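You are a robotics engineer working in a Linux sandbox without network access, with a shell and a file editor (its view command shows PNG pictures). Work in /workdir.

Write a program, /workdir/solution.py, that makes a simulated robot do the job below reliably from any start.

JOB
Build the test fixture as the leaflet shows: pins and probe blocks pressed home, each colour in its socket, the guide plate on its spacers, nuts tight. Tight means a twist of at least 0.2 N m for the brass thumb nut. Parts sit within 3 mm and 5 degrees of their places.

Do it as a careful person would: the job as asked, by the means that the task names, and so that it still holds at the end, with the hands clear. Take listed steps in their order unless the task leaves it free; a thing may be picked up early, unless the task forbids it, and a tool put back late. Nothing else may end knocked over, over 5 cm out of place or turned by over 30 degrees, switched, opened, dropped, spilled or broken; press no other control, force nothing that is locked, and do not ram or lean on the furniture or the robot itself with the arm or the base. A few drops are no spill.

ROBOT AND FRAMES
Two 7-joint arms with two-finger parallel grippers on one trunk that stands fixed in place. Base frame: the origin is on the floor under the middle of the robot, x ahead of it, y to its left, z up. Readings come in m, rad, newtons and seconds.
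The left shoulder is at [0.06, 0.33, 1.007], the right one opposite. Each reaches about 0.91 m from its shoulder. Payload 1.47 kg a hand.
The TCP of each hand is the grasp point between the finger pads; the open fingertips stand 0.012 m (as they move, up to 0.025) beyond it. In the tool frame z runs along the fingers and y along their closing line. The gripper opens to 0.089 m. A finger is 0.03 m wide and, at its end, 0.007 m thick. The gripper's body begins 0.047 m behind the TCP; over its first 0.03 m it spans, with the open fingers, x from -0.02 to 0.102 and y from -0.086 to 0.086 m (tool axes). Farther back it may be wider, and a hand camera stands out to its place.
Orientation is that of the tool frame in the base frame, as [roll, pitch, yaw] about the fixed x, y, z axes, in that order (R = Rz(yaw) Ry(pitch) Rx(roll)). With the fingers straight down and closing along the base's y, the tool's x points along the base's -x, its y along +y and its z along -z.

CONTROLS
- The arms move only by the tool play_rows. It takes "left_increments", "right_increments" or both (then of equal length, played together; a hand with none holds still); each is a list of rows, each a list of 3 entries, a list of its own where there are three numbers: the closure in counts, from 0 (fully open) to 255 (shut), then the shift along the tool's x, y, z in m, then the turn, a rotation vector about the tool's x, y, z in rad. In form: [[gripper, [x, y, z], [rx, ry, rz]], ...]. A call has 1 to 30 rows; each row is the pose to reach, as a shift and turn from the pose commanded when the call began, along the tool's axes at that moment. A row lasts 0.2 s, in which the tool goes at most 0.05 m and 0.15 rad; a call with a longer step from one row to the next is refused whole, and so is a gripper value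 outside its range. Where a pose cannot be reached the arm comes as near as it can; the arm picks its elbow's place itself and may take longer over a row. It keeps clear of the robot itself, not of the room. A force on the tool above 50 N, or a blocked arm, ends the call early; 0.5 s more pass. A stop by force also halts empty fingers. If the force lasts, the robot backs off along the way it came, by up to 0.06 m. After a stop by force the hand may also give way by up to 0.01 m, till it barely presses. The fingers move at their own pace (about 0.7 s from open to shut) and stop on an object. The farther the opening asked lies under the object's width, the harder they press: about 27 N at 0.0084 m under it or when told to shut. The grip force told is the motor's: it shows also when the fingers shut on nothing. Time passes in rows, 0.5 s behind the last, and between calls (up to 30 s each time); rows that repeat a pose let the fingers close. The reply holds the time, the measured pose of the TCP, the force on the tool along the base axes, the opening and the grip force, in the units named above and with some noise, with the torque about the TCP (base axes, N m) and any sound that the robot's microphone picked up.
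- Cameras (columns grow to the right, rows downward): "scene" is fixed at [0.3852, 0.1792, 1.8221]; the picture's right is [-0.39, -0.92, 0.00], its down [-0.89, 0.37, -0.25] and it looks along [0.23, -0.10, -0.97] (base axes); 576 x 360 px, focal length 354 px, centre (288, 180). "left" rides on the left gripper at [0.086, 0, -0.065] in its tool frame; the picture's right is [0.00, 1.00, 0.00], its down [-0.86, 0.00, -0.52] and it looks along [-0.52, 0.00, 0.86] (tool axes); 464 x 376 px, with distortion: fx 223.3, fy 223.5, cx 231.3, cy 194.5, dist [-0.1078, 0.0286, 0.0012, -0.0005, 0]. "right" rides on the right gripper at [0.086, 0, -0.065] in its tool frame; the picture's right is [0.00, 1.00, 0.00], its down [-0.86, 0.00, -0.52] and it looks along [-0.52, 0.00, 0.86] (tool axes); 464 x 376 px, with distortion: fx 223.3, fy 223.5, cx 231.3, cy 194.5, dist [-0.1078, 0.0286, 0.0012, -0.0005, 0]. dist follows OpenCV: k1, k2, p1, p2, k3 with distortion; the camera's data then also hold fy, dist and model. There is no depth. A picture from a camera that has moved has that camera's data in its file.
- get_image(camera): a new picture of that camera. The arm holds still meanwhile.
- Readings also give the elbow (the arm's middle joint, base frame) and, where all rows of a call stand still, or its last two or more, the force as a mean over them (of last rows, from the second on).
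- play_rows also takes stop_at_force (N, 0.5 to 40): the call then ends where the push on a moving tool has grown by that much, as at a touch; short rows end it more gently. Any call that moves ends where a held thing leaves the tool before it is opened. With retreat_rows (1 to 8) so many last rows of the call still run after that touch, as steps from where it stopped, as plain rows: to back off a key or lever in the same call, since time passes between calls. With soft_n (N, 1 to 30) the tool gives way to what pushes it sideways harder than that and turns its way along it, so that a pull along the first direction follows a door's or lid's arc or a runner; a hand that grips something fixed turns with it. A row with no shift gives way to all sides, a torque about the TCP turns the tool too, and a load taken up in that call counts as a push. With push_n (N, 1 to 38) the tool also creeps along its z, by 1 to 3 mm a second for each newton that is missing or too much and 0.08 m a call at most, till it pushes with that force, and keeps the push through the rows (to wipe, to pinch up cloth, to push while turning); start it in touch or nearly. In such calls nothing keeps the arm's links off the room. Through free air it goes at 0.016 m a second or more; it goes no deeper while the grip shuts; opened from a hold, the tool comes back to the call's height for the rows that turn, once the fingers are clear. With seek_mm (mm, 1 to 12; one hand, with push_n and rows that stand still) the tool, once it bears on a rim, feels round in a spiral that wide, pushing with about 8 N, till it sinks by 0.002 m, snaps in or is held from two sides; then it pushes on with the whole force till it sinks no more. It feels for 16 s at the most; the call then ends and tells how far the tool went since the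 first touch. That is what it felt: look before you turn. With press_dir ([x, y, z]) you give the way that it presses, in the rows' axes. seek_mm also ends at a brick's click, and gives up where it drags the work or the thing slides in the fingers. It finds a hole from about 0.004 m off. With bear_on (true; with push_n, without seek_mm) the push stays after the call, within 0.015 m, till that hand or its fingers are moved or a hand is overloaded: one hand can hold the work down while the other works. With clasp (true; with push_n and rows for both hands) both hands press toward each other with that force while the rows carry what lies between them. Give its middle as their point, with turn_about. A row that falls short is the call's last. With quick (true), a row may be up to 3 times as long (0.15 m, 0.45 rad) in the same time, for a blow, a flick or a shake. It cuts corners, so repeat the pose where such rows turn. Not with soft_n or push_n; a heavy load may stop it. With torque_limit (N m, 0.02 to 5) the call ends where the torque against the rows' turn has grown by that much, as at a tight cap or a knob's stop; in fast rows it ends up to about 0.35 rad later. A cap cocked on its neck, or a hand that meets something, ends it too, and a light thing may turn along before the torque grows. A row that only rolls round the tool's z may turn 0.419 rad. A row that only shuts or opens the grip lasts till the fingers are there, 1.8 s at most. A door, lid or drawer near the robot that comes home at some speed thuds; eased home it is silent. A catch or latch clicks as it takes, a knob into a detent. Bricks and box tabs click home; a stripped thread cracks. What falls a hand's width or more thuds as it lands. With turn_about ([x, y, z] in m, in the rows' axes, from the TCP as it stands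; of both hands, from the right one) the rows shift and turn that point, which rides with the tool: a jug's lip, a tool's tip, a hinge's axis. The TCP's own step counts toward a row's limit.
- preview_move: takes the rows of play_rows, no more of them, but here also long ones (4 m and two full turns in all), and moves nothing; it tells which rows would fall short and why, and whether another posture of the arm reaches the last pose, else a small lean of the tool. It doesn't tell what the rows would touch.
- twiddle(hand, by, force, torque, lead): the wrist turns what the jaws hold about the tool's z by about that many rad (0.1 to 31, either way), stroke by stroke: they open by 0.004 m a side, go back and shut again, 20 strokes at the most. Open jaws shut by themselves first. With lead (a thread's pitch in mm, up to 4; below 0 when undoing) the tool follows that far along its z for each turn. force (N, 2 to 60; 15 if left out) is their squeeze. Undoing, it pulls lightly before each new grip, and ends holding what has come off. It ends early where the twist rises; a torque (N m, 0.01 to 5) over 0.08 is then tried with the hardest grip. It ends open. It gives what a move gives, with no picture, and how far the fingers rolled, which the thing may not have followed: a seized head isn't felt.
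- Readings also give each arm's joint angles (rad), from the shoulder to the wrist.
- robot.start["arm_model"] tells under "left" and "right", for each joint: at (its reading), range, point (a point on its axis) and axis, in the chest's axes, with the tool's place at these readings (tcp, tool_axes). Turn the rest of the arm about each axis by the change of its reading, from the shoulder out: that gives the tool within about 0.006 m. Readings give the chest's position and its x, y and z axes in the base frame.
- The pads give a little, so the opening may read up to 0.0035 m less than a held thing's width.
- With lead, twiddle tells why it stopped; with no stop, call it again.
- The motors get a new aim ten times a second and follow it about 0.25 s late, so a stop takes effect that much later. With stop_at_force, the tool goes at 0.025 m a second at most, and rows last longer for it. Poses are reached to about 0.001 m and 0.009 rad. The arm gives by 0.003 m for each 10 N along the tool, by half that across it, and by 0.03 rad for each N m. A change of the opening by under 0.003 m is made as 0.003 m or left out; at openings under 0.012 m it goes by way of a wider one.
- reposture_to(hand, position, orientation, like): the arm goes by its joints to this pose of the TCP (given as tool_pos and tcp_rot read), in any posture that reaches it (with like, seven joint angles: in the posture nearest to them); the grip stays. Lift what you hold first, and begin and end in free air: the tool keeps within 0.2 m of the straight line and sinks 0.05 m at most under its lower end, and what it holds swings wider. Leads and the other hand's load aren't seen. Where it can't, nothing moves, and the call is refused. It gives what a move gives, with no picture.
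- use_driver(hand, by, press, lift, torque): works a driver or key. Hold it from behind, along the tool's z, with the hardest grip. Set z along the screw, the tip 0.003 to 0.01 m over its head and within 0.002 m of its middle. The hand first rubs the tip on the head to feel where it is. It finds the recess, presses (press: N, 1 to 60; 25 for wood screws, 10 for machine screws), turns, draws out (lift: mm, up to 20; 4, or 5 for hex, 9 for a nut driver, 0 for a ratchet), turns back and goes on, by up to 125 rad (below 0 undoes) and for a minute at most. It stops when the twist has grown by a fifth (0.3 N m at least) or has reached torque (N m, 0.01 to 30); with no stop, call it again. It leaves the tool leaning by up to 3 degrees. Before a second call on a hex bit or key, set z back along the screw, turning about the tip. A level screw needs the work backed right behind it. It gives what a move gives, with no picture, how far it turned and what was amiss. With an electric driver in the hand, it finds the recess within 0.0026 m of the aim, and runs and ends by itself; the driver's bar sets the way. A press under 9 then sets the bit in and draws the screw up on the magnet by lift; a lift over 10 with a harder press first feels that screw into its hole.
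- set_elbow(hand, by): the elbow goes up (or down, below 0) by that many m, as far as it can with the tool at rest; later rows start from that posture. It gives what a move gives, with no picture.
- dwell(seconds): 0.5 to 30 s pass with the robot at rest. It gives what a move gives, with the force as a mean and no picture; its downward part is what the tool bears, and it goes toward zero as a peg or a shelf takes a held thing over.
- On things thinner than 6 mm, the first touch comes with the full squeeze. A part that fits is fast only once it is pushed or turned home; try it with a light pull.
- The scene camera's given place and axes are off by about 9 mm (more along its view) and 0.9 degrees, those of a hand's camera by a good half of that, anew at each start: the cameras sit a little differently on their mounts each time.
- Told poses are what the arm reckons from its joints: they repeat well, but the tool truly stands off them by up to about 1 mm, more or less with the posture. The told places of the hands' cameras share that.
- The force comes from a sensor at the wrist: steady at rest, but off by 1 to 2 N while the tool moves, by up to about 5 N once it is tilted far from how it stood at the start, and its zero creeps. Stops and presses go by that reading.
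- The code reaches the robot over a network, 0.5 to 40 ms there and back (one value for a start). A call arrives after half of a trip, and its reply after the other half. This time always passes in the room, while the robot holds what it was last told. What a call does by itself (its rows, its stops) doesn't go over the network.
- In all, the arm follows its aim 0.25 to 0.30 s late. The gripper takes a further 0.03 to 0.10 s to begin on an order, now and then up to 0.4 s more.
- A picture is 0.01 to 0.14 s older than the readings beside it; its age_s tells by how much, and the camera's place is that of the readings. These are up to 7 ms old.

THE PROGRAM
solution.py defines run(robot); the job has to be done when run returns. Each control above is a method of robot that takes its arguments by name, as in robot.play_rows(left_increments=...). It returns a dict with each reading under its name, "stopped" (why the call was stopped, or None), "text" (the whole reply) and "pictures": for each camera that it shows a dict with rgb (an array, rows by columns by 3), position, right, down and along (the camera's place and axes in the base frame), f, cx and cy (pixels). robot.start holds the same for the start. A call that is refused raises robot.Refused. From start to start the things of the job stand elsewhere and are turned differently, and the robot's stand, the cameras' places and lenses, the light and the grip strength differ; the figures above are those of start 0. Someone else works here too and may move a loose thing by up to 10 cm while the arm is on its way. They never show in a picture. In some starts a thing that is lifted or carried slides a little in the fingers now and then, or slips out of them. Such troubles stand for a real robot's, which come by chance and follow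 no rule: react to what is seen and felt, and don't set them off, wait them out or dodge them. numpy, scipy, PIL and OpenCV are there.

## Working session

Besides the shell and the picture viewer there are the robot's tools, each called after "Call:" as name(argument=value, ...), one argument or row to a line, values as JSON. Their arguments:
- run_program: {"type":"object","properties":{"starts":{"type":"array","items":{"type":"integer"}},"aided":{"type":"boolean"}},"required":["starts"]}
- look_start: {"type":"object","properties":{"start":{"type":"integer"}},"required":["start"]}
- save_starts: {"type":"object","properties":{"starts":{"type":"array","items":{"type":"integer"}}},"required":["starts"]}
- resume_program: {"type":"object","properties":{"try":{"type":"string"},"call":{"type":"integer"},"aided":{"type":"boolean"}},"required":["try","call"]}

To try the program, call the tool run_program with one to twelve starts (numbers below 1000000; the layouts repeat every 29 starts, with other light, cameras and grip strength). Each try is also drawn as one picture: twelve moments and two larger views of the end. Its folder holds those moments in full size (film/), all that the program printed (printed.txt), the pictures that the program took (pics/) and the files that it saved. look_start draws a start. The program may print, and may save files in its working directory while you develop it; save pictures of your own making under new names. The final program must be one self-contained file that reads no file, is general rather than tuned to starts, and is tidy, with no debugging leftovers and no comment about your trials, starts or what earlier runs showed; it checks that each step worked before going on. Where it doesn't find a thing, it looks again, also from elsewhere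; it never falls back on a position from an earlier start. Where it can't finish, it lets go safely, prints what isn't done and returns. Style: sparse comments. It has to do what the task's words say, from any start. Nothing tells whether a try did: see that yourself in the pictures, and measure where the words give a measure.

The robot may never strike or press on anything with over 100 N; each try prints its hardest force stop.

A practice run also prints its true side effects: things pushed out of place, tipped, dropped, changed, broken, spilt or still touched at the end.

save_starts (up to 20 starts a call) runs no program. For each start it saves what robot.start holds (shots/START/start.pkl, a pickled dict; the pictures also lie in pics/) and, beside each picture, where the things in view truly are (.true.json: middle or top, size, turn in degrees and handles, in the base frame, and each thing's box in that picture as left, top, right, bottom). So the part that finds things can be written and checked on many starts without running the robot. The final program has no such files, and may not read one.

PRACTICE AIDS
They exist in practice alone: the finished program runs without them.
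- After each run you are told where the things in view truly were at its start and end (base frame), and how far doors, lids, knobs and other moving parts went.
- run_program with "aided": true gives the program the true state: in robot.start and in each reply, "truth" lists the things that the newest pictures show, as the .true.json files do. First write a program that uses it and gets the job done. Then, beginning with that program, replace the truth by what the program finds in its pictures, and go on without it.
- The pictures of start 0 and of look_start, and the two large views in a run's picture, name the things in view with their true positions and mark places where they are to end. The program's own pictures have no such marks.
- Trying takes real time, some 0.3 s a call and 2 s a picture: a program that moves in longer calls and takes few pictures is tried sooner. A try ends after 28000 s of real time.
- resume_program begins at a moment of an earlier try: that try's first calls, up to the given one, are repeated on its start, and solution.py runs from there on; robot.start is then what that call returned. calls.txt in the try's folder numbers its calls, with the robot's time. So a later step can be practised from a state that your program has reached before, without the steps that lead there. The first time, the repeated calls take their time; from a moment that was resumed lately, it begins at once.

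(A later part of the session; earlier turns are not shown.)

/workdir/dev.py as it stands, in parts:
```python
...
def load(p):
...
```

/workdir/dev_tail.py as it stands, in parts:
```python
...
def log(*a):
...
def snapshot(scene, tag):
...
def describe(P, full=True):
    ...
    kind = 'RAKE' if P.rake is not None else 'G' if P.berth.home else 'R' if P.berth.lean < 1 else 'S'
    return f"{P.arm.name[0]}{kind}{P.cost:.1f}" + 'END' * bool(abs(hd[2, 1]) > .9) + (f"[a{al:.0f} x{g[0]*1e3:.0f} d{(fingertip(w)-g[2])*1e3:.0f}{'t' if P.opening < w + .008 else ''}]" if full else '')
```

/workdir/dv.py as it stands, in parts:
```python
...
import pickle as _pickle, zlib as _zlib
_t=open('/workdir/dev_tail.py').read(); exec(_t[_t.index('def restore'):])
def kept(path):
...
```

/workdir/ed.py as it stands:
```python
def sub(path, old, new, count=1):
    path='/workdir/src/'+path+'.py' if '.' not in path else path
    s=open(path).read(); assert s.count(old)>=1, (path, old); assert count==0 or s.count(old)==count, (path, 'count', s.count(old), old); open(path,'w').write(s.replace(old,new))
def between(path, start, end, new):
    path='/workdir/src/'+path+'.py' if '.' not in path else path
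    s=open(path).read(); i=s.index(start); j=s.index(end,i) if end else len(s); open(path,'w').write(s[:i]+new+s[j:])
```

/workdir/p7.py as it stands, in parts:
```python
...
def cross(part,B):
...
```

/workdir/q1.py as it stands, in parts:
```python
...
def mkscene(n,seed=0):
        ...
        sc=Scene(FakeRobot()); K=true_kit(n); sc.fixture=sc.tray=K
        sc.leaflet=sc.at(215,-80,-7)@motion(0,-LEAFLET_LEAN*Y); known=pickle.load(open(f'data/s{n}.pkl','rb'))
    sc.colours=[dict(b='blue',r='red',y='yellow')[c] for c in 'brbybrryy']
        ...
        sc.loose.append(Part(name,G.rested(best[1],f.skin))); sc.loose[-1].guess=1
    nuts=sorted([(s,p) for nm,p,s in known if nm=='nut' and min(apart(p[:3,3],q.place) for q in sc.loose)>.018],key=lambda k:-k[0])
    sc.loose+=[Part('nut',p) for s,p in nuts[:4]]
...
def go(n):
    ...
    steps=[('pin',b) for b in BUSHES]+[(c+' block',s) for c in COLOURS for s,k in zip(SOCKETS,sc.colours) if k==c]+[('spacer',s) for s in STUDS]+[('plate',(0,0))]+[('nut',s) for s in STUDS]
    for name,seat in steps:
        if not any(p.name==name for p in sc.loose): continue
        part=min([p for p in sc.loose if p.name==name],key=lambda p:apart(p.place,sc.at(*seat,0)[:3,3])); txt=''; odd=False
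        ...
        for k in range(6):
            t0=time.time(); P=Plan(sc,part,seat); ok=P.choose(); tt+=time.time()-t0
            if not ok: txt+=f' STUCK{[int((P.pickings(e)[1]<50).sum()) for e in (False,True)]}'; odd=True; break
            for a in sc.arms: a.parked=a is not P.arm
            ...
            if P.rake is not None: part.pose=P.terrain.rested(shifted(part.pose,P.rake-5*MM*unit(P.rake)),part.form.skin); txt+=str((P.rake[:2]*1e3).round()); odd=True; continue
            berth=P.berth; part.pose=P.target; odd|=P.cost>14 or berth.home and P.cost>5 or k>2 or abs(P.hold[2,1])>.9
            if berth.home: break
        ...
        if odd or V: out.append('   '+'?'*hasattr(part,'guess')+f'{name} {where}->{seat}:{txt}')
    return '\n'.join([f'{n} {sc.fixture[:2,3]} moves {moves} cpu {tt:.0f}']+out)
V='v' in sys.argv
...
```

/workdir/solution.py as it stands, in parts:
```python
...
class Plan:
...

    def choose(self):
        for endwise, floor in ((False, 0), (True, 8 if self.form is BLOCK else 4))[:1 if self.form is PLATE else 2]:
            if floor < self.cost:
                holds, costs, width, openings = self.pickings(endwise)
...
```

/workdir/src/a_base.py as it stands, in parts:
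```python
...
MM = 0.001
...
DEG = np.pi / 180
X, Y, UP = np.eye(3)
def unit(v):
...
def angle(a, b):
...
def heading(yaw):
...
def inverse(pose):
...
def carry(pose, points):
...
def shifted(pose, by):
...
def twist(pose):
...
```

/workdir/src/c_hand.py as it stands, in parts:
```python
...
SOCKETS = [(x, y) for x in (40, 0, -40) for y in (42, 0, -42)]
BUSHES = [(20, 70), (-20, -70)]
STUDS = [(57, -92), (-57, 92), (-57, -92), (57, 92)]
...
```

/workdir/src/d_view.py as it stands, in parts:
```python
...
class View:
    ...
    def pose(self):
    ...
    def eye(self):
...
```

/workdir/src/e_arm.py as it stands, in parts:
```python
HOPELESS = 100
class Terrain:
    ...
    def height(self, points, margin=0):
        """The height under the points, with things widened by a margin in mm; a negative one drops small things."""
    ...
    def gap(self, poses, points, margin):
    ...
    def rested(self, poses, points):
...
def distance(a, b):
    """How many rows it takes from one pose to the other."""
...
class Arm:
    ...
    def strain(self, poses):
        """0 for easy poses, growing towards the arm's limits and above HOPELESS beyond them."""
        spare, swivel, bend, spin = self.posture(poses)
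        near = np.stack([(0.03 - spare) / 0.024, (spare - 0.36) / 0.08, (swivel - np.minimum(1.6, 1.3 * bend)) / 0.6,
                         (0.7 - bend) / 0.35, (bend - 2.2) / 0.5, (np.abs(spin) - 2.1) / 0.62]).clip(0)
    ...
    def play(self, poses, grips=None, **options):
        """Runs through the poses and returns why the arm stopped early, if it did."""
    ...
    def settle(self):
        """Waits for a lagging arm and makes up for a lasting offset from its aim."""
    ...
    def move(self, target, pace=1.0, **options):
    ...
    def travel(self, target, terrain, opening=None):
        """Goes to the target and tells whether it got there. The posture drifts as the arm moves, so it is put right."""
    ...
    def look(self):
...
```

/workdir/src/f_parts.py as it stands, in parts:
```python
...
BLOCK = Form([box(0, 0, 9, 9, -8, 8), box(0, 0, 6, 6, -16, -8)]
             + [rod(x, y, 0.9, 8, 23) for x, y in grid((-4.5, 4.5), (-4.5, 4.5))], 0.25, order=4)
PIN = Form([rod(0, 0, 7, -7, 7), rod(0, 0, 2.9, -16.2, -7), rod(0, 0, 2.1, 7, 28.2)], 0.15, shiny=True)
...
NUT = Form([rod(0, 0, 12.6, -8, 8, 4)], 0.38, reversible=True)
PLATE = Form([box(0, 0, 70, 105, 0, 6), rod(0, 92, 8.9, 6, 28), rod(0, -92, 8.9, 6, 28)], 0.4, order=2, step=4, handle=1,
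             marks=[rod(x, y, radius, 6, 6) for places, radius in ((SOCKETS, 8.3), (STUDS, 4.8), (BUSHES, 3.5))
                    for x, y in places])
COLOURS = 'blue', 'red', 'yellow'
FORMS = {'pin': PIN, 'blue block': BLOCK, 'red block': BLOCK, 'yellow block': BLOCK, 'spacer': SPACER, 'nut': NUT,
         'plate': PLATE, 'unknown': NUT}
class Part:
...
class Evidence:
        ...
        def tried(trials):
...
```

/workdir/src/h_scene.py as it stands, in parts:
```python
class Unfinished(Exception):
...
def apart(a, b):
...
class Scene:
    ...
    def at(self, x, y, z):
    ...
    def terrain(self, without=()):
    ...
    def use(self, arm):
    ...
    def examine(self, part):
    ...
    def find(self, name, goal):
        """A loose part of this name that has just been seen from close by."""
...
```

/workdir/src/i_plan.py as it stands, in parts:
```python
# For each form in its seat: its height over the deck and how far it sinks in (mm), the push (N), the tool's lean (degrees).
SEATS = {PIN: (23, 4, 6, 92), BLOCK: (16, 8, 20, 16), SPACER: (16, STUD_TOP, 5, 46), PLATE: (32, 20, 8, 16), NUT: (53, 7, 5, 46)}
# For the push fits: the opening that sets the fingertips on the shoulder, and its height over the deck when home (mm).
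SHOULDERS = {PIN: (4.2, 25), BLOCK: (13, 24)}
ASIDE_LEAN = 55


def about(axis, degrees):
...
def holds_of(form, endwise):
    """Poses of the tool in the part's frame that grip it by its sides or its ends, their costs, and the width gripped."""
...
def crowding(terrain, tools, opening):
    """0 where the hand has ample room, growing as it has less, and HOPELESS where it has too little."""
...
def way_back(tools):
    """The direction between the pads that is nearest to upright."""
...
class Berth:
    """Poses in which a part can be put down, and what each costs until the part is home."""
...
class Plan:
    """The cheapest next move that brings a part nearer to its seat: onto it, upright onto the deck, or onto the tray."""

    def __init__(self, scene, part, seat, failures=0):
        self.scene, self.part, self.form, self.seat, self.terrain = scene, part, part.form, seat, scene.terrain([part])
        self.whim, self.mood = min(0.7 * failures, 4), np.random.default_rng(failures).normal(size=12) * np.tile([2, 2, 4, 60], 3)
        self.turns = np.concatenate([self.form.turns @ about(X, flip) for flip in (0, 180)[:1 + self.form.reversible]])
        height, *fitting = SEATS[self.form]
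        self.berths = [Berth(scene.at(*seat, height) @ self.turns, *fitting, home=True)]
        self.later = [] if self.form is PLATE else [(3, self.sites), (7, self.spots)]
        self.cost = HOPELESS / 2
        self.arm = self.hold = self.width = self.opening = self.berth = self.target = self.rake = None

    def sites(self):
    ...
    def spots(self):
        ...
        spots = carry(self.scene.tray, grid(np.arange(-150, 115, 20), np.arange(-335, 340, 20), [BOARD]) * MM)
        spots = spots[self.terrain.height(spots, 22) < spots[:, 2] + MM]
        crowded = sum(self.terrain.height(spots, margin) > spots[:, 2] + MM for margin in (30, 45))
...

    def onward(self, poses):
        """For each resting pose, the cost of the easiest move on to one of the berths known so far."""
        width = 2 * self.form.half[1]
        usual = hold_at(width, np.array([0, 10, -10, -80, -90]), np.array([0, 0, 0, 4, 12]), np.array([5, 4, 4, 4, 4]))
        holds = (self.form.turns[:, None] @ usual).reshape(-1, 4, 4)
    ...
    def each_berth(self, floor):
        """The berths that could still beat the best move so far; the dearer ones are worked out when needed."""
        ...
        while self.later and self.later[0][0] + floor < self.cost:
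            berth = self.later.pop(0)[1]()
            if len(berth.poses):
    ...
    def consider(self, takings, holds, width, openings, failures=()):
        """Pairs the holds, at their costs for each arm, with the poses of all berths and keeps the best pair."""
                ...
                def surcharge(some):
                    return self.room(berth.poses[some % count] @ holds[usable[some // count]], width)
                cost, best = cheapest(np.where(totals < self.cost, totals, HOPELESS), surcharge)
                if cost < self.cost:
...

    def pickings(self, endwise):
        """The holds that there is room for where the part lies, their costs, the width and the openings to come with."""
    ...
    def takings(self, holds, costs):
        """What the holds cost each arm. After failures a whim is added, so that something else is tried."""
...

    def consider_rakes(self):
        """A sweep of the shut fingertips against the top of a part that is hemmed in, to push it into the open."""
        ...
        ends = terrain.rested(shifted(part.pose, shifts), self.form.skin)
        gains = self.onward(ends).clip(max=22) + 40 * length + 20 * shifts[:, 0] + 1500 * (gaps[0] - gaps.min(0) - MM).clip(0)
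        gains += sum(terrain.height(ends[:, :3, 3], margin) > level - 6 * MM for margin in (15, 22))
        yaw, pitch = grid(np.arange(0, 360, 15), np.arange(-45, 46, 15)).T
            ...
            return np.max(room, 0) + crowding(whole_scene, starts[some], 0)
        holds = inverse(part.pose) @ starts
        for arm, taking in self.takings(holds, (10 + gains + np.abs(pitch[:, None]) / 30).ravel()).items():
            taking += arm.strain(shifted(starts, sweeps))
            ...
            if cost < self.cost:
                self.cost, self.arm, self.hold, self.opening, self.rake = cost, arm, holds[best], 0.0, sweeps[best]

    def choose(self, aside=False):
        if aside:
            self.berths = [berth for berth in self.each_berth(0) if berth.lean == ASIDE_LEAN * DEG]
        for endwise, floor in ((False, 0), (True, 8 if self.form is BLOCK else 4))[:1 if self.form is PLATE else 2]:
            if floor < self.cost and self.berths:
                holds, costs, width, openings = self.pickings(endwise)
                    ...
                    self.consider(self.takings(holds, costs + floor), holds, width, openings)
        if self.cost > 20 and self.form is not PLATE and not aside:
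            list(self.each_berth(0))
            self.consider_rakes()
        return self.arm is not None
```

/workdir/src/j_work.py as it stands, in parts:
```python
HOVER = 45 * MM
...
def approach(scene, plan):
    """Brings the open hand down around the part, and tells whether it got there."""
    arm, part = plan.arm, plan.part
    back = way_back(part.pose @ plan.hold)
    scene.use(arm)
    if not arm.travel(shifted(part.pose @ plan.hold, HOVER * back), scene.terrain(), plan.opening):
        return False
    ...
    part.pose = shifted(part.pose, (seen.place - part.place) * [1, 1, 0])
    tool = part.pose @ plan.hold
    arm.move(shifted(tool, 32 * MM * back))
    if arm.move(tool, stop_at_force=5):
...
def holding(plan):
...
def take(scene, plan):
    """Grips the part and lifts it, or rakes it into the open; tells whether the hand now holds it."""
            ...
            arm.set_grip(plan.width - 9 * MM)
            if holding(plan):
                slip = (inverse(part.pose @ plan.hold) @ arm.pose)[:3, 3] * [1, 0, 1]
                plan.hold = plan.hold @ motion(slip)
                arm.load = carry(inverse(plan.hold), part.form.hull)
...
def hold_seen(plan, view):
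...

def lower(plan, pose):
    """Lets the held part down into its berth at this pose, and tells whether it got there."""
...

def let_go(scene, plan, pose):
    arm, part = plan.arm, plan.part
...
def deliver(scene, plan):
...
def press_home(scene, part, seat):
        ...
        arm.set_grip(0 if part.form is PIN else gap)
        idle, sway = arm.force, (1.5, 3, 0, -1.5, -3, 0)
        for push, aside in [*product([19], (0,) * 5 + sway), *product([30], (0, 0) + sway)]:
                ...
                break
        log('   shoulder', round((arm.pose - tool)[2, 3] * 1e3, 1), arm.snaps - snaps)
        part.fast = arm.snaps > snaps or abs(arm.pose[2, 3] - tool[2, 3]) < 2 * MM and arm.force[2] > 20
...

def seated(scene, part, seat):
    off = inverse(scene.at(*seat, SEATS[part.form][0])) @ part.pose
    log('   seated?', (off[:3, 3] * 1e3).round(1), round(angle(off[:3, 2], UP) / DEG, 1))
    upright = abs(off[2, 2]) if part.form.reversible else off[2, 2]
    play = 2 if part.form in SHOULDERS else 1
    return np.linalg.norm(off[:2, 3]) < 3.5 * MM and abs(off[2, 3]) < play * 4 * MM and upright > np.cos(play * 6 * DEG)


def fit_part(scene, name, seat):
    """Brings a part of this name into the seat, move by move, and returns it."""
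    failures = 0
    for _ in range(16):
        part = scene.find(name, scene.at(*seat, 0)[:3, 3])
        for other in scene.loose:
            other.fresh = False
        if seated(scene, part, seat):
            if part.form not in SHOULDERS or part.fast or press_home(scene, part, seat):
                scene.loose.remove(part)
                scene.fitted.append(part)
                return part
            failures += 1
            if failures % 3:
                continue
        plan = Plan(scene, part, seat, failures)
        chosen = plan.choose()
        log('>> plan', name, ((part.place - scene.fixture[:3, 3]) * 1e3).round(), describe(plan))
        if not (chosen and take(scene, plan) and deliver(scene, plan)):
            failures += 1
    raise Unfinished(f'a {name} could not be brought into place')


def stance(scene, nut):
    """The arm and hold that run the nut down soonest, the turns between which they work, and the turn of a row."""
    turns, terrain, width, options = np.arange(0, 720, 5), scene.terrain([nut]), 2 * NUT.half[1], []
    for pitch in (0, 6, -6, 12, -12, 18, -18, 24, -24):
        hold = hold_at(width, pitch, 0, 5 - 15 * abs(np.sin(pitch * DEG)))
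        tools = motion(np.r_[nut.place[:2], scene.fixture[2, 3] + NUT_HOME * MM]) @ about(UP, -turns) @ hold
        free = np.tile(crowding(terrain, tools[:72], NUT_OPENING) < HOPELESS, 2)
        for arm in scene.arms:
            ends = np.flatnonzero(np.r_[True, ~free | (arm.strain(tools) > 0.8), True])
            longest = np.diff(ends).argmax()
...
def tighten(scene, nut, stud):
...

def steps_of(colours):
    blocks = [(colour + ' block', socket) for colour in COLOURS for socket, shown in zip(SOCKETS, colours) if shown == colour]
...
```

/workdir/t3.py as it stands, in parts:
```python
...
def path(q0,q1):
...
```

```bash
cd /workdir && python3 - <<'EOF'
from ed import *
sub('i_plan','''        height, *fitting = SEATS[self.form]
        self.berths = [Berth(scene.at(*seat, height) @ self.turns, *fitting, home=True)]
        self.later = [] if self.form is PLATE else [(3, self.sites), (7, self.spots)]
''','''        height, *fitting = SEATS[self.form]
        self.berths = [Berth(scene.at(*seat, height) @ self.turns, *fitting, home=True) if seat else self.spots()]
        self.later = [(3, self.sites), (7, self.spots)] if seat and self.form is not PLATE else []
''')
sub('i_plan','''onto it, upright onto the deck, or onto the tray."""''','''onto it, upright onto the deck, or onto the tray.

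    Without a seat, the part is only set aside on the tray.
    """''')
between('i_plan','        spots = spots[self.terrain.height(spots, 22)','    def onward','''        spots = spots[(self.terrain.height(spots, 22) < spots[:, 2] + MM) & (apart(spots, self.part.place) > 40 * MM)]
        costs = sum(self.terrain.height(spots, margin) > spots[:, 2] + above * MM for margin, above in ((30, 1), (45, 1), (60, 40)))
        costs = costs + 3 * apart(spots, self.scene.at(-100, 0, 0)[:3, 3])
        chosen = []
        for k in np.argsort(costs):
            if len(chosen) < 24 and (apart(spots[k], spots[chosen]) > 35 * MM).all():
                chosen.append(k)
        poses = shifted(about(UP, np.arange(0, 360, 20)) @ rest, spots[chosen, None]).reshape(-1, 4, 4)
        berth = Berth(self.terrain.rested(poses, self.form.skin), lean=55)
        berth.costs += np.repeat(costs[chosen], 18)
        return berth

''')
sub('i_plan','ASIDE_LEAN = 55\n','')
sub('i_plan','''    def choose(self, aside=False):
        if aside:
            self.berths = [berth for berth in self.each_berth(0) if berth.lean == ASIDE_LEAN * DEG]
''','''    def choose(self):
''')
sub('i_plan','if floor < self.cost and self.berths:','if floor < self.cost:')
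sub('i_plan',' and not aside:',':')
sub('i_plan','(0.03 - spare)','x',0) if False else None
sub('e_arm','(0.03 - spare) / 0.024','(0.03 - spare) / 0.026')

between('j_work','def lower','def let_go','''def bear_down(arm, tool, steps, depth):
    """Takes steps of a push (N) and a sway along x and y (mm) around the tool pose, till a snap or this height over it."""
    idle, snaps, across = arm.force, arm.snaps, np.cross(tool[:3, 1], UP)
    for push, x, y in steps:
        force = arm.force - idle
        step = (tool - arm.pose)[:3, 3] + (x * across + y * tool[:3, 1] + 0.3 * force) * MM
        step[2] = np.clip(0.7 * (force[2] - push), -5, 3) * MM
        if arm.play([shifted(arm.aim, step)] * 2) or arm.snaps > snaps or arm.pose[2, 3] < tool[2, 3] + depth:
            break


def lower(plan, pose):
    """Lets the held part down into its berth at this pose, and tells whether it got there."""
    arm, berth, tool, snaps = plan.arm, plan.berth, pose @ plan.hold, plan.arm.snaps

    def above():
        return arm.pose[2, 3] - tool[2, 3]
    arm.move(shifted(tool, (berth.sink + 5 * MM) * UP))
    arm.settle()
    arm.move(shifted(tool, -4 * MM * UP), stop_at_force=4)
    log('   lowered', round(above() * 1e3, 1), ((arm.pose - tool)[:2, 3] * 1e3).round(1))
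    if berth.force and above() > 1.5 * MM and holding(plan):
        if plan.form is PIN:
            spiral = heading(np.arange(14) * 1.2) * np.linspace(0, 2.6, 14)[:, None]
            bear_down(arm, tool, [(berth.force, x, y) for x, y, _ in spiral], 1.2 * MM)
            arm.play([shifted(arm.pose, (tool - arm.pose)[:3, 3] * [0.5, 0.5, 0])])
        else:
            arm.play([arm.aim] * 3, push_n=berth.force, press_dir=(-arm.pose[2, :3]).tolist(), seek_mm=3)
        log('   pressed', round(above() * 1e3, 1), ((arm.pose - tool)[:2, 3] * 1e3).round(1))
    plan.part.fast = arm.snaps > snaps
    if plan.form is PIN and berth.force and holding(plan):
        plan.hold = hold_seen(plan, arm.look())
        off = inverse(pose) @ arm.pose @ inverse(plan.hold)
        log('   pin off', (off[:3, 3] * 1e3).round(1), round(angle(off[:3, 2], UP) / DEG))
        return np.linalg.norm(off[:2, 3]) < 3.5 * MM and off[2, 2] > np.cos(13 * DEG) and above() < 2.5 * MM
    return plan.part.fast or above() < (5.5 if berth.force > 10 else 2.5) * MM and holding(plan)


''')
between('j_work',"        idle, sway = arm.force","        log('   shoulder'","""        sway = 0, 0, 1.5, 3, 0, -1.5, -3, 0
        bear_down(arm, tool, [*product([19], (0, 0, 0) + sway, [0]), *product([30], sway, [0])], -6 * MM)
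""")
sub('i_plan',"PIN: (23, 4, 6, 92)","PIN: (23, 4, 4, 92)")
between('j_work','def seated','def stance','')
between('j_work','def steps_of','','''def seated(scene, part, seat):
    off = inverse(scene.at(*seat, SEATS[part.form][0])) @ part.pose
    upright = abs(off[2, 2]) if part.form.reversible else off[2, 2]
    return np.linalg.norm(off[:2, 3]) < 3.5 * MM and abs(off[2, 3]) < 10 * MM and upright > np.cos(12 * DEG)


def carry_out(scene, plan):
    for part in scene.loose:
        part.fresh = False
    log('>> plan', plan.part.name, ((plan.part.place - scene.fixture[:3, 3]) * 1e3).round(), describe(plan))
    return plan.arm is not None and take(scene, plan) and deliver(scene, plan)


def set_aside(scene, lead):
    """Carries a part to an open spot on the tray."""
    for failures in range(3):
        scene.examine(lead)
        lead = min(scene.loose, key=lambda part: apart(part.place, lead.place) + (not part.fresh), default=lead)
        if not lead.fresh or carry_out(scene, Plan(scene, lead, None, failures).choose()):
            return


def clear_ahead(scene, steps):
    """Sets aside the parts that would be hard to get at once the fixture has grown."""
    def near(part):
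        x, y, _ = carry(inverse(scene.fixture), part.place)[0] / MM
        return x > -100 and abs(y) < 175 and part.form is not PLATE
    for lead in filter(near, list(scene.loose)):
        if lead in scene.loose and lead.name == 'unknown':
            scene.examine(lead)
    for part in filter(near, list(scene.loose)):
        turn = max((k for k, (name, _) in enumerate(steps) if name == part.name), default=0)
        if part in scene.loose and turn > 1:
            future = copy(scene)
            future.fitted = [Part(name, scene.at(*seat, SEATS[FORMS[name]][0])) for name, seat in steps[:turn]]
            future.loose = [other for other in scene.loose if not other.name == 'plate' == steps[turn - 4][0]]
            holds, costs, _, _ = (plan := Plan(future, part, steps[turn][1])).pickings(False)
            ease = min(np.min(taking, initial=HOPELESS) for taking in plan.takings(holds, costs).values())
            log('   ahead', part.name, ((part.place - scene.fixture[:3, 3]) * 1e3).round(), round(ease, 1))
            if ease > 4:
                set_aside(scene, part)


def fit_part(scene, name, seat):
    """Brings a part of this name into the seat, move by move, makes it fast and returns it."""
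    failures = cleared = 0
    for _ in range(18):
        part = scene.find(name, scene.at(*seat, 0)[:3, 3])
        if seated(scene, part, seat):
            fasten = {PIN: press_home, BLOCK: press_home, NUT: tighten}.get(part.form)
            if part.fast or fasten is None or fasten(scene, part, seat):
                scene.loose.remove(part)
                scene.fitted.append(part)
                return part
            part.fresh, failures = False, failures + 1
            if part.form is NUT and failures > 4:
                break
            if part.form is NUT or failures % 3:
                continue
        plan = Plan(scene, part, seat, failures).choose()
        others = [other for other in scene.loose if other is not part and other.form is not PLATE]
        other = min(others, key=lambda other: apart(other.place, part.place), default=part)
        if plan.cost > 24 and cleared < 3 and 0 < apart(other.place, part.place) < 65 * MM:
            set_aside(scene, other)
            cleared += 1
        elif not carry_out(scene, plan):
            failures += 1
    raise Unfinished(f'a {name} could not be fitted')


def steps_of(colours):
    blocks = [(colour + ' block', socket) for colour in COLOURS for socket, shown in zip(SOCKETS, colours) if shown == colour]
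    return ([('pin', bush) for bush in BUSHES] + blocks + [('spacer', stud) for stud in STUDS]
            + [('plate', (0, 0))] + [('nut', stud) for stud in STUDS])


def assemble(scene, steps):
    """Works through the steps, taking each off the list when it is done."""
    clear_ahead(scene, steps)
    while steps:
        snapshot(scene, len(scene.fitted))
        fit_part(scene, *steps[0])
        steps.pop(0)
    snapshot(scene, len(scene.fitted))
    for nut, stud in zip(scene.fitted[-4:], STUDS):
        if not any(tighten(scene, nut, stud) for _ in range(2)):
            raise Unfinished('a nut did not stay tight')
''')
sub('i_plan','        return self.arm is not None\n','        return self\n')
sub('j_work',"            future.loose = [other for other in scene.loose if not other.name == 'plate' == steps[turn - 4][0]]\n","")
sub('q1.py',"ok=P.choose()","ok=P.choose().arm")
sub('q1.py',"known=pickle.load(open(f'data/s{n}.pkl','rb'))","known=pickle.load(open(f'data/s{n}.pkl','rb')) if os.path.exists(f'data/s{n}.pkl') else []")
sub('q1.py',"    for name,seat in steps:\n","""    def aside(scene,part):
        txt=f'   aside {part.name} {((part.place-sc.fixture[:3,3])*1e3).round()[:2]}'
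        for k in range(3):
            P=Plan(scene,part,None).choose(); txt+=' '+describe(P,V)
            if P.arm is None: break
            if P.rake is None: part.pose=P.target; break
            part.pose=P.terrain.rested(shifted(part.pose,P.rake-5*MM*unit(P.rake)),part.form.skin)
        out.append(txt)
    import dv; dv.set_aside=aside; clear_ahead(sc,steps)
    for name,seat in steps:
""")
sub('q1.py',"odd|=P.cost>14 or berth.home and P.cost>5 or k>2 or abs(P.hold[2,1])>.9","odd|=P.cost>17 or berth.home and P.cost>7 or k>2")
EOF
(python3 q1.py 0 2 6 7 11 12 15 18 20 1 3 4 5 8 9 > /tmp/qa.txt 2>&1 &  python3 q1.py 21 23 24 25 26 27 28 10 13 14 16 17 19 22 > /tmp/qb.txt 2>&1; wait) & sleep 560; cat /tmp/qa.txt /tmp/qb.txt | cut -c1-170
```

```text
Shell command timed out.
Tool interaction exceeded 880.0 seconds.
```

```bash

```

```text
(no output)
```

```bash
cd /workdir; ps aux | grep q1.py | head -3 | cut -c1-150; free -m | head -2; cat /tmp/qa.txt /tmp/qb.txt | cut -c1-170
```

```text
agent     6378  0.0  0.0   4320  2652 ?        S    11:52   0:00 grep q1.py
               total        used        free      shared  buff/cache   available
Mem:            3984         254        3827          13          53        3729
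0 [0.69 0.03] moves 32 cpu 41
   aside red block [122.  68.] lR7.1
   aside yellow block [   4. -148.] rR5.3
   pin [-2, -176]->(20, 70): rRAKE19.3[21. 21.] rS5.1 rG0.3
2 [0.69 0.03] moves 29 cpu 38
21 [0.64 0.03] moves 33 cpu 46
   aside blue block [ 107. -108.] rRAKE32.9 rRAKE33.1 rRAKE33.1
   ?blue block [100, -96]->(40, 42): rRAKE33.1[ -0. -19.] rRAKE33.1[ 0. 19.] rRAKE33.1[ -0. -19.] rRAKE33.1[ 0. 19.] rRAKE33.1[ -0. -19.] rRAKE33.1[ 0. 19.]
23 [ 0.64 -0.02] moves 34 cpu 41
   aside red block [108. -95.] rRAKE15.3 rR2.6
   ?pin [122, -5]->(20, 70): rRAKE33.4[-13. -13.] rRAKE33.2END[ 0. 19.] rRAKE33.5END[ 0. 19.] rRAKE33.5[-18.   5.] rRAKE33.2END[ 0. 19.] rRAKE33.5END[ 0. 19.]
```

```bash
cd /workdir; sed -i 's/cpu {tt:.0f}/cpu {tt:.0f} mem {__import__("resource").getrusage(0).ru_maxrss>>10}/' q1.py; (ulimit -v 1800000; OMP_NUM_THREADS=1 OPENBLAS_NUM_THREADS=1 timeout 120 python3 q1.py 6 2>&1 | tail -8 | cut -c1-170) & (ulimit -v 1800000; OMP_NUM_THREADS=1 OPENBLAS_NUM_THREADS=1 timeout 120 python3 q1.py 24 2>&1 | tail -8| cut -c1-170); wait
```

```text
24 [ 0.64 -0.12] moves 28 cpu 42 mem 801
6 [ 0.64 -0.07] moves 34 cpu 51 mem 825
   aside yellow block [156. -26.] rR9.0END
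   pin [96, 1]->(20, 70): rRAKE33.1[ 5. 18.] rR8.3 lG2.8
```

```bash
cd /workdir && python3 - <<'EOF'
from ed import *
sub('i_plan','[(3, self.sites), (7, self.spots)]','[(3, Plan.sites), (7, Plan.spots)]')
sub('i_plan','self.later.pop(0)[1]()','self.later.pop(0)[1](self)')
EOF
cat > lim.sh <<'EOF'
#!/bin/bash
ulimit -v 1800000; export OMP_NUM_THREADS=1 OPENBLAS_NUM_THREADS=1; exec timeout ${T:-500} "$@"
EOF
chmod +x lim.sh; ./lim.sh python3 q1.py 7 11 12 15 18 20 1 3 4 > /tmp/qa.txt 2>&1 &
./lim.sh python3 q1.py 25 26 27 28 10 14 16 17 19 > /tmp/qb.txt 2>&1; wait; cat /tmp/qa.txt /tmp/qb.txt | cut -c1-150
```

```text
7 [ 0.69 -0.07] moves 45 cpu 72 mem 228
   pin [131, -7]->(20, 70): rRAKE33.8END[-9. 16.] rRAKE33.8END[-9. 16.] rRAKE33.7END[-13.  13.] rRAKE34.6END[-9. 16.] STUCK[0, 16]
   blue block [-77, -197]->(40, 42): rR25.5 rR25.8 rR25.6 rR25.8 rR25.6 rR25.8
   nut [-160, 4]->(57, -92): lR25.2 lR25.2 lR25.2 lR25.2 lR25.2 lR25.2
11 [ 0.69 -0.12] moves 32 cpu 46 mem 290
   aside blue block [109. 114.] lRAKE34.4END NONE
   aside red block [122.  -4.] rRAKE33.7 rRAKE33.4 rRAKE33.4
   blue block [105, 100]->(40, 42): STUCK[194, 0]
   red block [102, -6]->(40, 0): rRAKE33.6[ 0. 19.] rRAKE33.9[ 0. 19.] rRAKE34.4[ 0. 19.] STUCK[91, 0]
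12 [ 0.64 -0.07] moves 37 cpu 53 mem 290
   aside yellow block [ -19. -135.] rRAKE33.0 rRAKE32.3END rR4.9
   aside red block [134. -93.] rRAKE15.3END rR2.2
   pin [-9, -213]->(20, 70): rRAKE18.4[ 16. -10.] rS3.8 rG0.0
   yellow block [160, -331]->(-40, -42): rRAKE28.5END[-29.   8.] rS4.7 rG0.4
   nut [-160, -35]->(57, -92): lR25.2 lR25.2 lR25.2 lR25.2 lR25.2 lR25.2
15 [0.69 0.03] moves 28 cpu 48 mem 290
   aside yellow block [105.  96.] lRAKE34.2 lRAKE34.5 NONE
   aside red block [132. -91.] rR6.0
   yellow block [105, 68]->(0, 42): STUCK[145, 0]
18 [ 0.64 -0.02] moves 25 cpu 45 mem 290
   aside yellow block [  52. -153.] rR5.0
20 [ 0.69 -0.02] moves 33 cpu 38 mem 290
   aside blue block [131.  -4.] rR4.6
   blue block [-108, -169]->(40, 42): rR26.4 rS26.7 rG3.1
1 [ 0.64 -0.12] moves 33 cpu 37 mem 290
   nut [-199, 205]->(-57, -92): lR25.4 lR25.2 rG4.7
3 [ 0.59 -0.07] moves 30 cpu 48 mem 290
4 [ 0.54 -0.07] moves 30 cpu 38 mem 290
25 [ 0.69 -0.12] moves 31 cpu 54 mem 193
   aside red block [ 135. -148.] rR10.2END
   nut [-201, 267]->(-57, -92): rR25.3 rG2.2
26 [ 0.64 -0.02] moves 30 cpu 37 mem 227
27 [ 0.69 -0.12] moves 28 cpu 40 mem 227
28 [ 0.64 -0.17] moves 30 cpu 39 mem 227
10 [ 0.59 -0.02] moves 30 cpu 42 mem 227
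14 [ 0.59 -0.12] moves 31 cpu 54 mem 227
16 [ 0.64 -0.07] moves 33 cpu 37 mem 227
17 [0.54 0.03] moves 31 cpu 45 mem 227
19 [ 0.54 -0.02] moves 33 cpu 48 mem 227
```

```bash
cd /workdir && python3 - <<'EOF'
from ed import *
sub('i_plan','BLOCK: (16, 8, 20, 16)','BLOCK: (16, 8, 20, 26)')
sub('i_plan','np.array([0, 10, -10, -80, -90]), np.array([0, 0, 0, 4, 12]), np.array([5, 4, 4, 4, 4]))','*np.array([(0, 0, 5), (10, 0, 4), (-10, 0, 4), (20, 4, 3), (-20, -4, 3), (-80, 4, 4), (-90, 12, 4)]).T)')
sub('i_plan','self.target = self.rake = None','self.target = self.rake = None\n        self.skew = np.eye(4)')
between('i_plan','    def pickings','    def consider_rakes','''    def pickings(self, endwise=False, skew=np.eye(4)):
        """What the holds that there is room for cost each arm, the holds, the width and the openings to come with.

        With a skew, the part is left to turn by that much as the fingers close on it.
        """
        holds, costs, width = holds_of(self.form, endwise)
        tools = self.part.pose @ skew @ holds
        costs = costs + 6 * tools[:, 2, 1] ** 2 + HOPELESS * ((tools[:, 2, 2] > -0.55) | (np.abs(tools[:, 2, 1]) > 0.6))
        costs[costs < HOPELESS] += crowding(self.terrain, tools[costs < HOPELESS], width) / 2
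        holds, tools, costs = (each[costs < HOPELESS / 2] for each in (holds, tools, costs))
        terrain, spare = (self.terrain, [12, 6]) if distance(skew, np.eye(4)) < 0.1 else (self.scene.terrain(), [24, 15])
        openings = width + np.array(spare) * MM
        room = np.array([crowding(terrain, tools, opening) for opening in openings]) + [[0], [0.8]]
        askew = np.abs(tools[:, 2, 1]) > 0.1
        room[:, askew] += crowding(self.terrain, shifted(tools[askew], 15 * MM * way_back(tools[askew])), openings[1]) / 2
        return self.takings(tools, costs + room.min(0)), holds, width, openings[room.argmin(0)]

    def takings(self, tools, costs):
        """What the poses cost each arm. After failures a whim is added, so that something else is tried."""
        costs = costs + self.whim * (1 + np.sin(tools[:, :3].reshape(-1, 12) @ self.mood))
        return {arm: costs + 0.7 * arm.parked + arm.strain(tools) for arm in self.scene.arms}

''')
sub('i_plan','''        holds = inverse(part.pose) @ starts
        for arm, taking in self.takings(holds, (10''','''        for arm, taking in self.takings(starts, (10''')
sub('i_plan','self.cost, self.arm, self.hold, self.opening, self.rake = cost, arm, holds[best], 0.0, sweeps[best]','''self.cost, self.arm, self.opening, self.rake = cost, arm, 0.0, sweeps[best]
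                self.hold, self.skew = inverse(part.pose) @ starts[best], np.eye(4)''')
sub('i_plan','''        gains = self.onward(ends).clip(max=22) + 40 * length + 20 * shifts[:, 0] + 1500 * (gaps[0] - gaps.min(0) - MM).clip(0)
''','''        afar = np.min([apart(ends[:, :3, 3], arm.shoulder + 0.7 * X) for arm in self.scene.arms], 0)
        gains = np.minimum(self.onward(ends) + 40 * length, 20 + 80 * (afar - afar.min())) + 1500 * (gaps[0] - gaps.min(0) - MM).clip(0)
''')
between('i_plan','    def choose','','''    def choose(self):
        ways = [(0, False, 0), (4, False, 15), (4, False, -15), (6, False, 30), (6, False, -30), (9 if self.form is BLOCK else 5, True, 0)]
        for extra, endwise, turn in ways[:1 if self.form is PLATE else 6]:
            skew, best = about(self.part.pose[2, :3], turn), self.cost
            if extra + 3 < self.cost and self.terrain.gap(self.part.pose @ skew, self.form.skin, 0) > -3 * MM - (turn == 0):
                takings, *rest = self.pickings(endwise, skew)
                if len(rest[0]):
                    self.consider({arm: taking + extra for arm, taking in takings.items()}, *rest)
                self.skew = skew if self.cost < best else self.skew
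        if self.cost > 20 and self.form is not PLATE:
            list(self.each_berth(0))
            self.consider_rakes()
        return self
''')
sub('j_work','''            holds, costs, _, _ = (plan := Plan(future, part, steps[turn][1])).pickings(False)
            ease = min(np.min(taking, initial=HOPELESS) for taking in plan.takings(holds, costs).values())
''','''            takings = Plan(future, part, steps[turn][1]).pickings()[0]
            ease = min(np.min(taking, initial=HOPELESS) for taking in takings.values())
''')
sub('j_work','''    arm, part = plan.arm, plan.part
    back = way_back(part.pose @ plan.hold)
    scene.use(arm)
    if not arm.travel(shifted(part.pose @ plan.hold, HOVER * back)''','''    arm, part, hold = plan.arm, plan.part, plan.skew @ plan.hold
    back = way_back(part.pose @ hold)
    scene.use(arm)
    if not arm.travel(shifted(part.pose @ hold, HOVER * back)''')
sub('j_work','    tool = part.pose @ plan.hold\n    arm.move(shifted(tool, 32','    tool = part.pose @ hold\n    arm.move(shifted(tool, 32')
sub('j_work','''            if holding(plan):
                slip =''','''            if holding(plan):
                part.pose = part.pose @ plan.skew
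                slip =''')
sub('q1.py',"""STUCK{[int((P.pickings(e)[1]<50).sum()) for e in (False,True)]}'""","STUCK'")
sub('dev_tail.py',"""+ 'END' * bool(abs(hd[2, 1]) > .9)""","""+ 'END' * bool(abs(hd[2, 1]) > .9 and P.rake is None) + (f'skew{np.degrees(np.linalg.norm(twist(P.skew))):.0f}' if distance(P.skew, np.eye(4)) > .1 else '')""")
sub('q1.py',"nuts=sorted([(s,p) for nm,p,s in known if nm=='nut' and","nuts=sorted([(s,p) for nm,p,s in known if nm=='nut' and s>.5 and")
EOF
./lim.sh python3 q1.py 7 11 15 0 20 > /tmp/qa.txt 2>&1 &
./lim.sh python3 q1.py 21 23 12 6 25 > /tmp/qb.txt 2>&1; wait; cat /tmp/qa.txt /tmp/qb.txt | cut -c1-190
```

```text
7 [ 0.69 -0.07] moves 34 cpu 61 mem 214
   pin [131, -7]->(20, 70): rRAKE31.8[ 11. -42.] rRAKE34.0[  5. -18.] rRAKE34.5[-10. -16.] STUCK
11 [ 0.69 -0.12] moves 31 cpu 52 mem 261
   aside blue block [109. 114.] lRAKE33.8 NONE
   aside red block [122.  -4.] rR7.5skew15
   blue block [105, 100]->(40, 42): STUCK
15 [0.69 0.03] moves 31 cpu 54 mem 261
   aside yellow block [105.  96.] lRAKE33.0 lR8.8skew30
   aside red block [132. -91.] rR7.0
0 [0.69 0.03] moves 30 cpu 43 mem 261
   aside red block [122.  68.] lR7.1
   aside yellow block [   4. -148.] rR5.3
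20 [ 0.69 -0.02] moves 31 cpu 44 mem 261
   aside blue block [131.  -4.] rR4.6
   blue block [-108, -169]->(40, 42): rR26.4 rS26.7 rG2.6
21 [0.64 0.03] moves 29 cpu 43 mem 213
   aside blue block [ 107. -108.] rR6.2skew15
23 [ 0.64 -0.02] moves 30 cpu 47 mem 220
   aside red block [108. -95.] rR6.3skew15
12 [ 0.64 -0.07] moves 31 cpu 48 mem 220
   aside yellow block [ -19. -135.] rR8.1skew15
   aside red block [134. -93.] rR6.8skew15
   pin [-9, -213]->(20, 70): rRAKE18.2[18. -5.] rS3.9 rG0.0
6 [ 0.64 -0.07] moves 32 cpu 44 mem 220
   aside yellow block [156. -26.] rR10.4skew30
25 [ 0.69 -0.12] moves 28 cpu 41 mem 220
   aside red block [ 135. -148.] rR5.7skew15
   nut [-201, 267]->(-57, 92): rG8.4skew30
```

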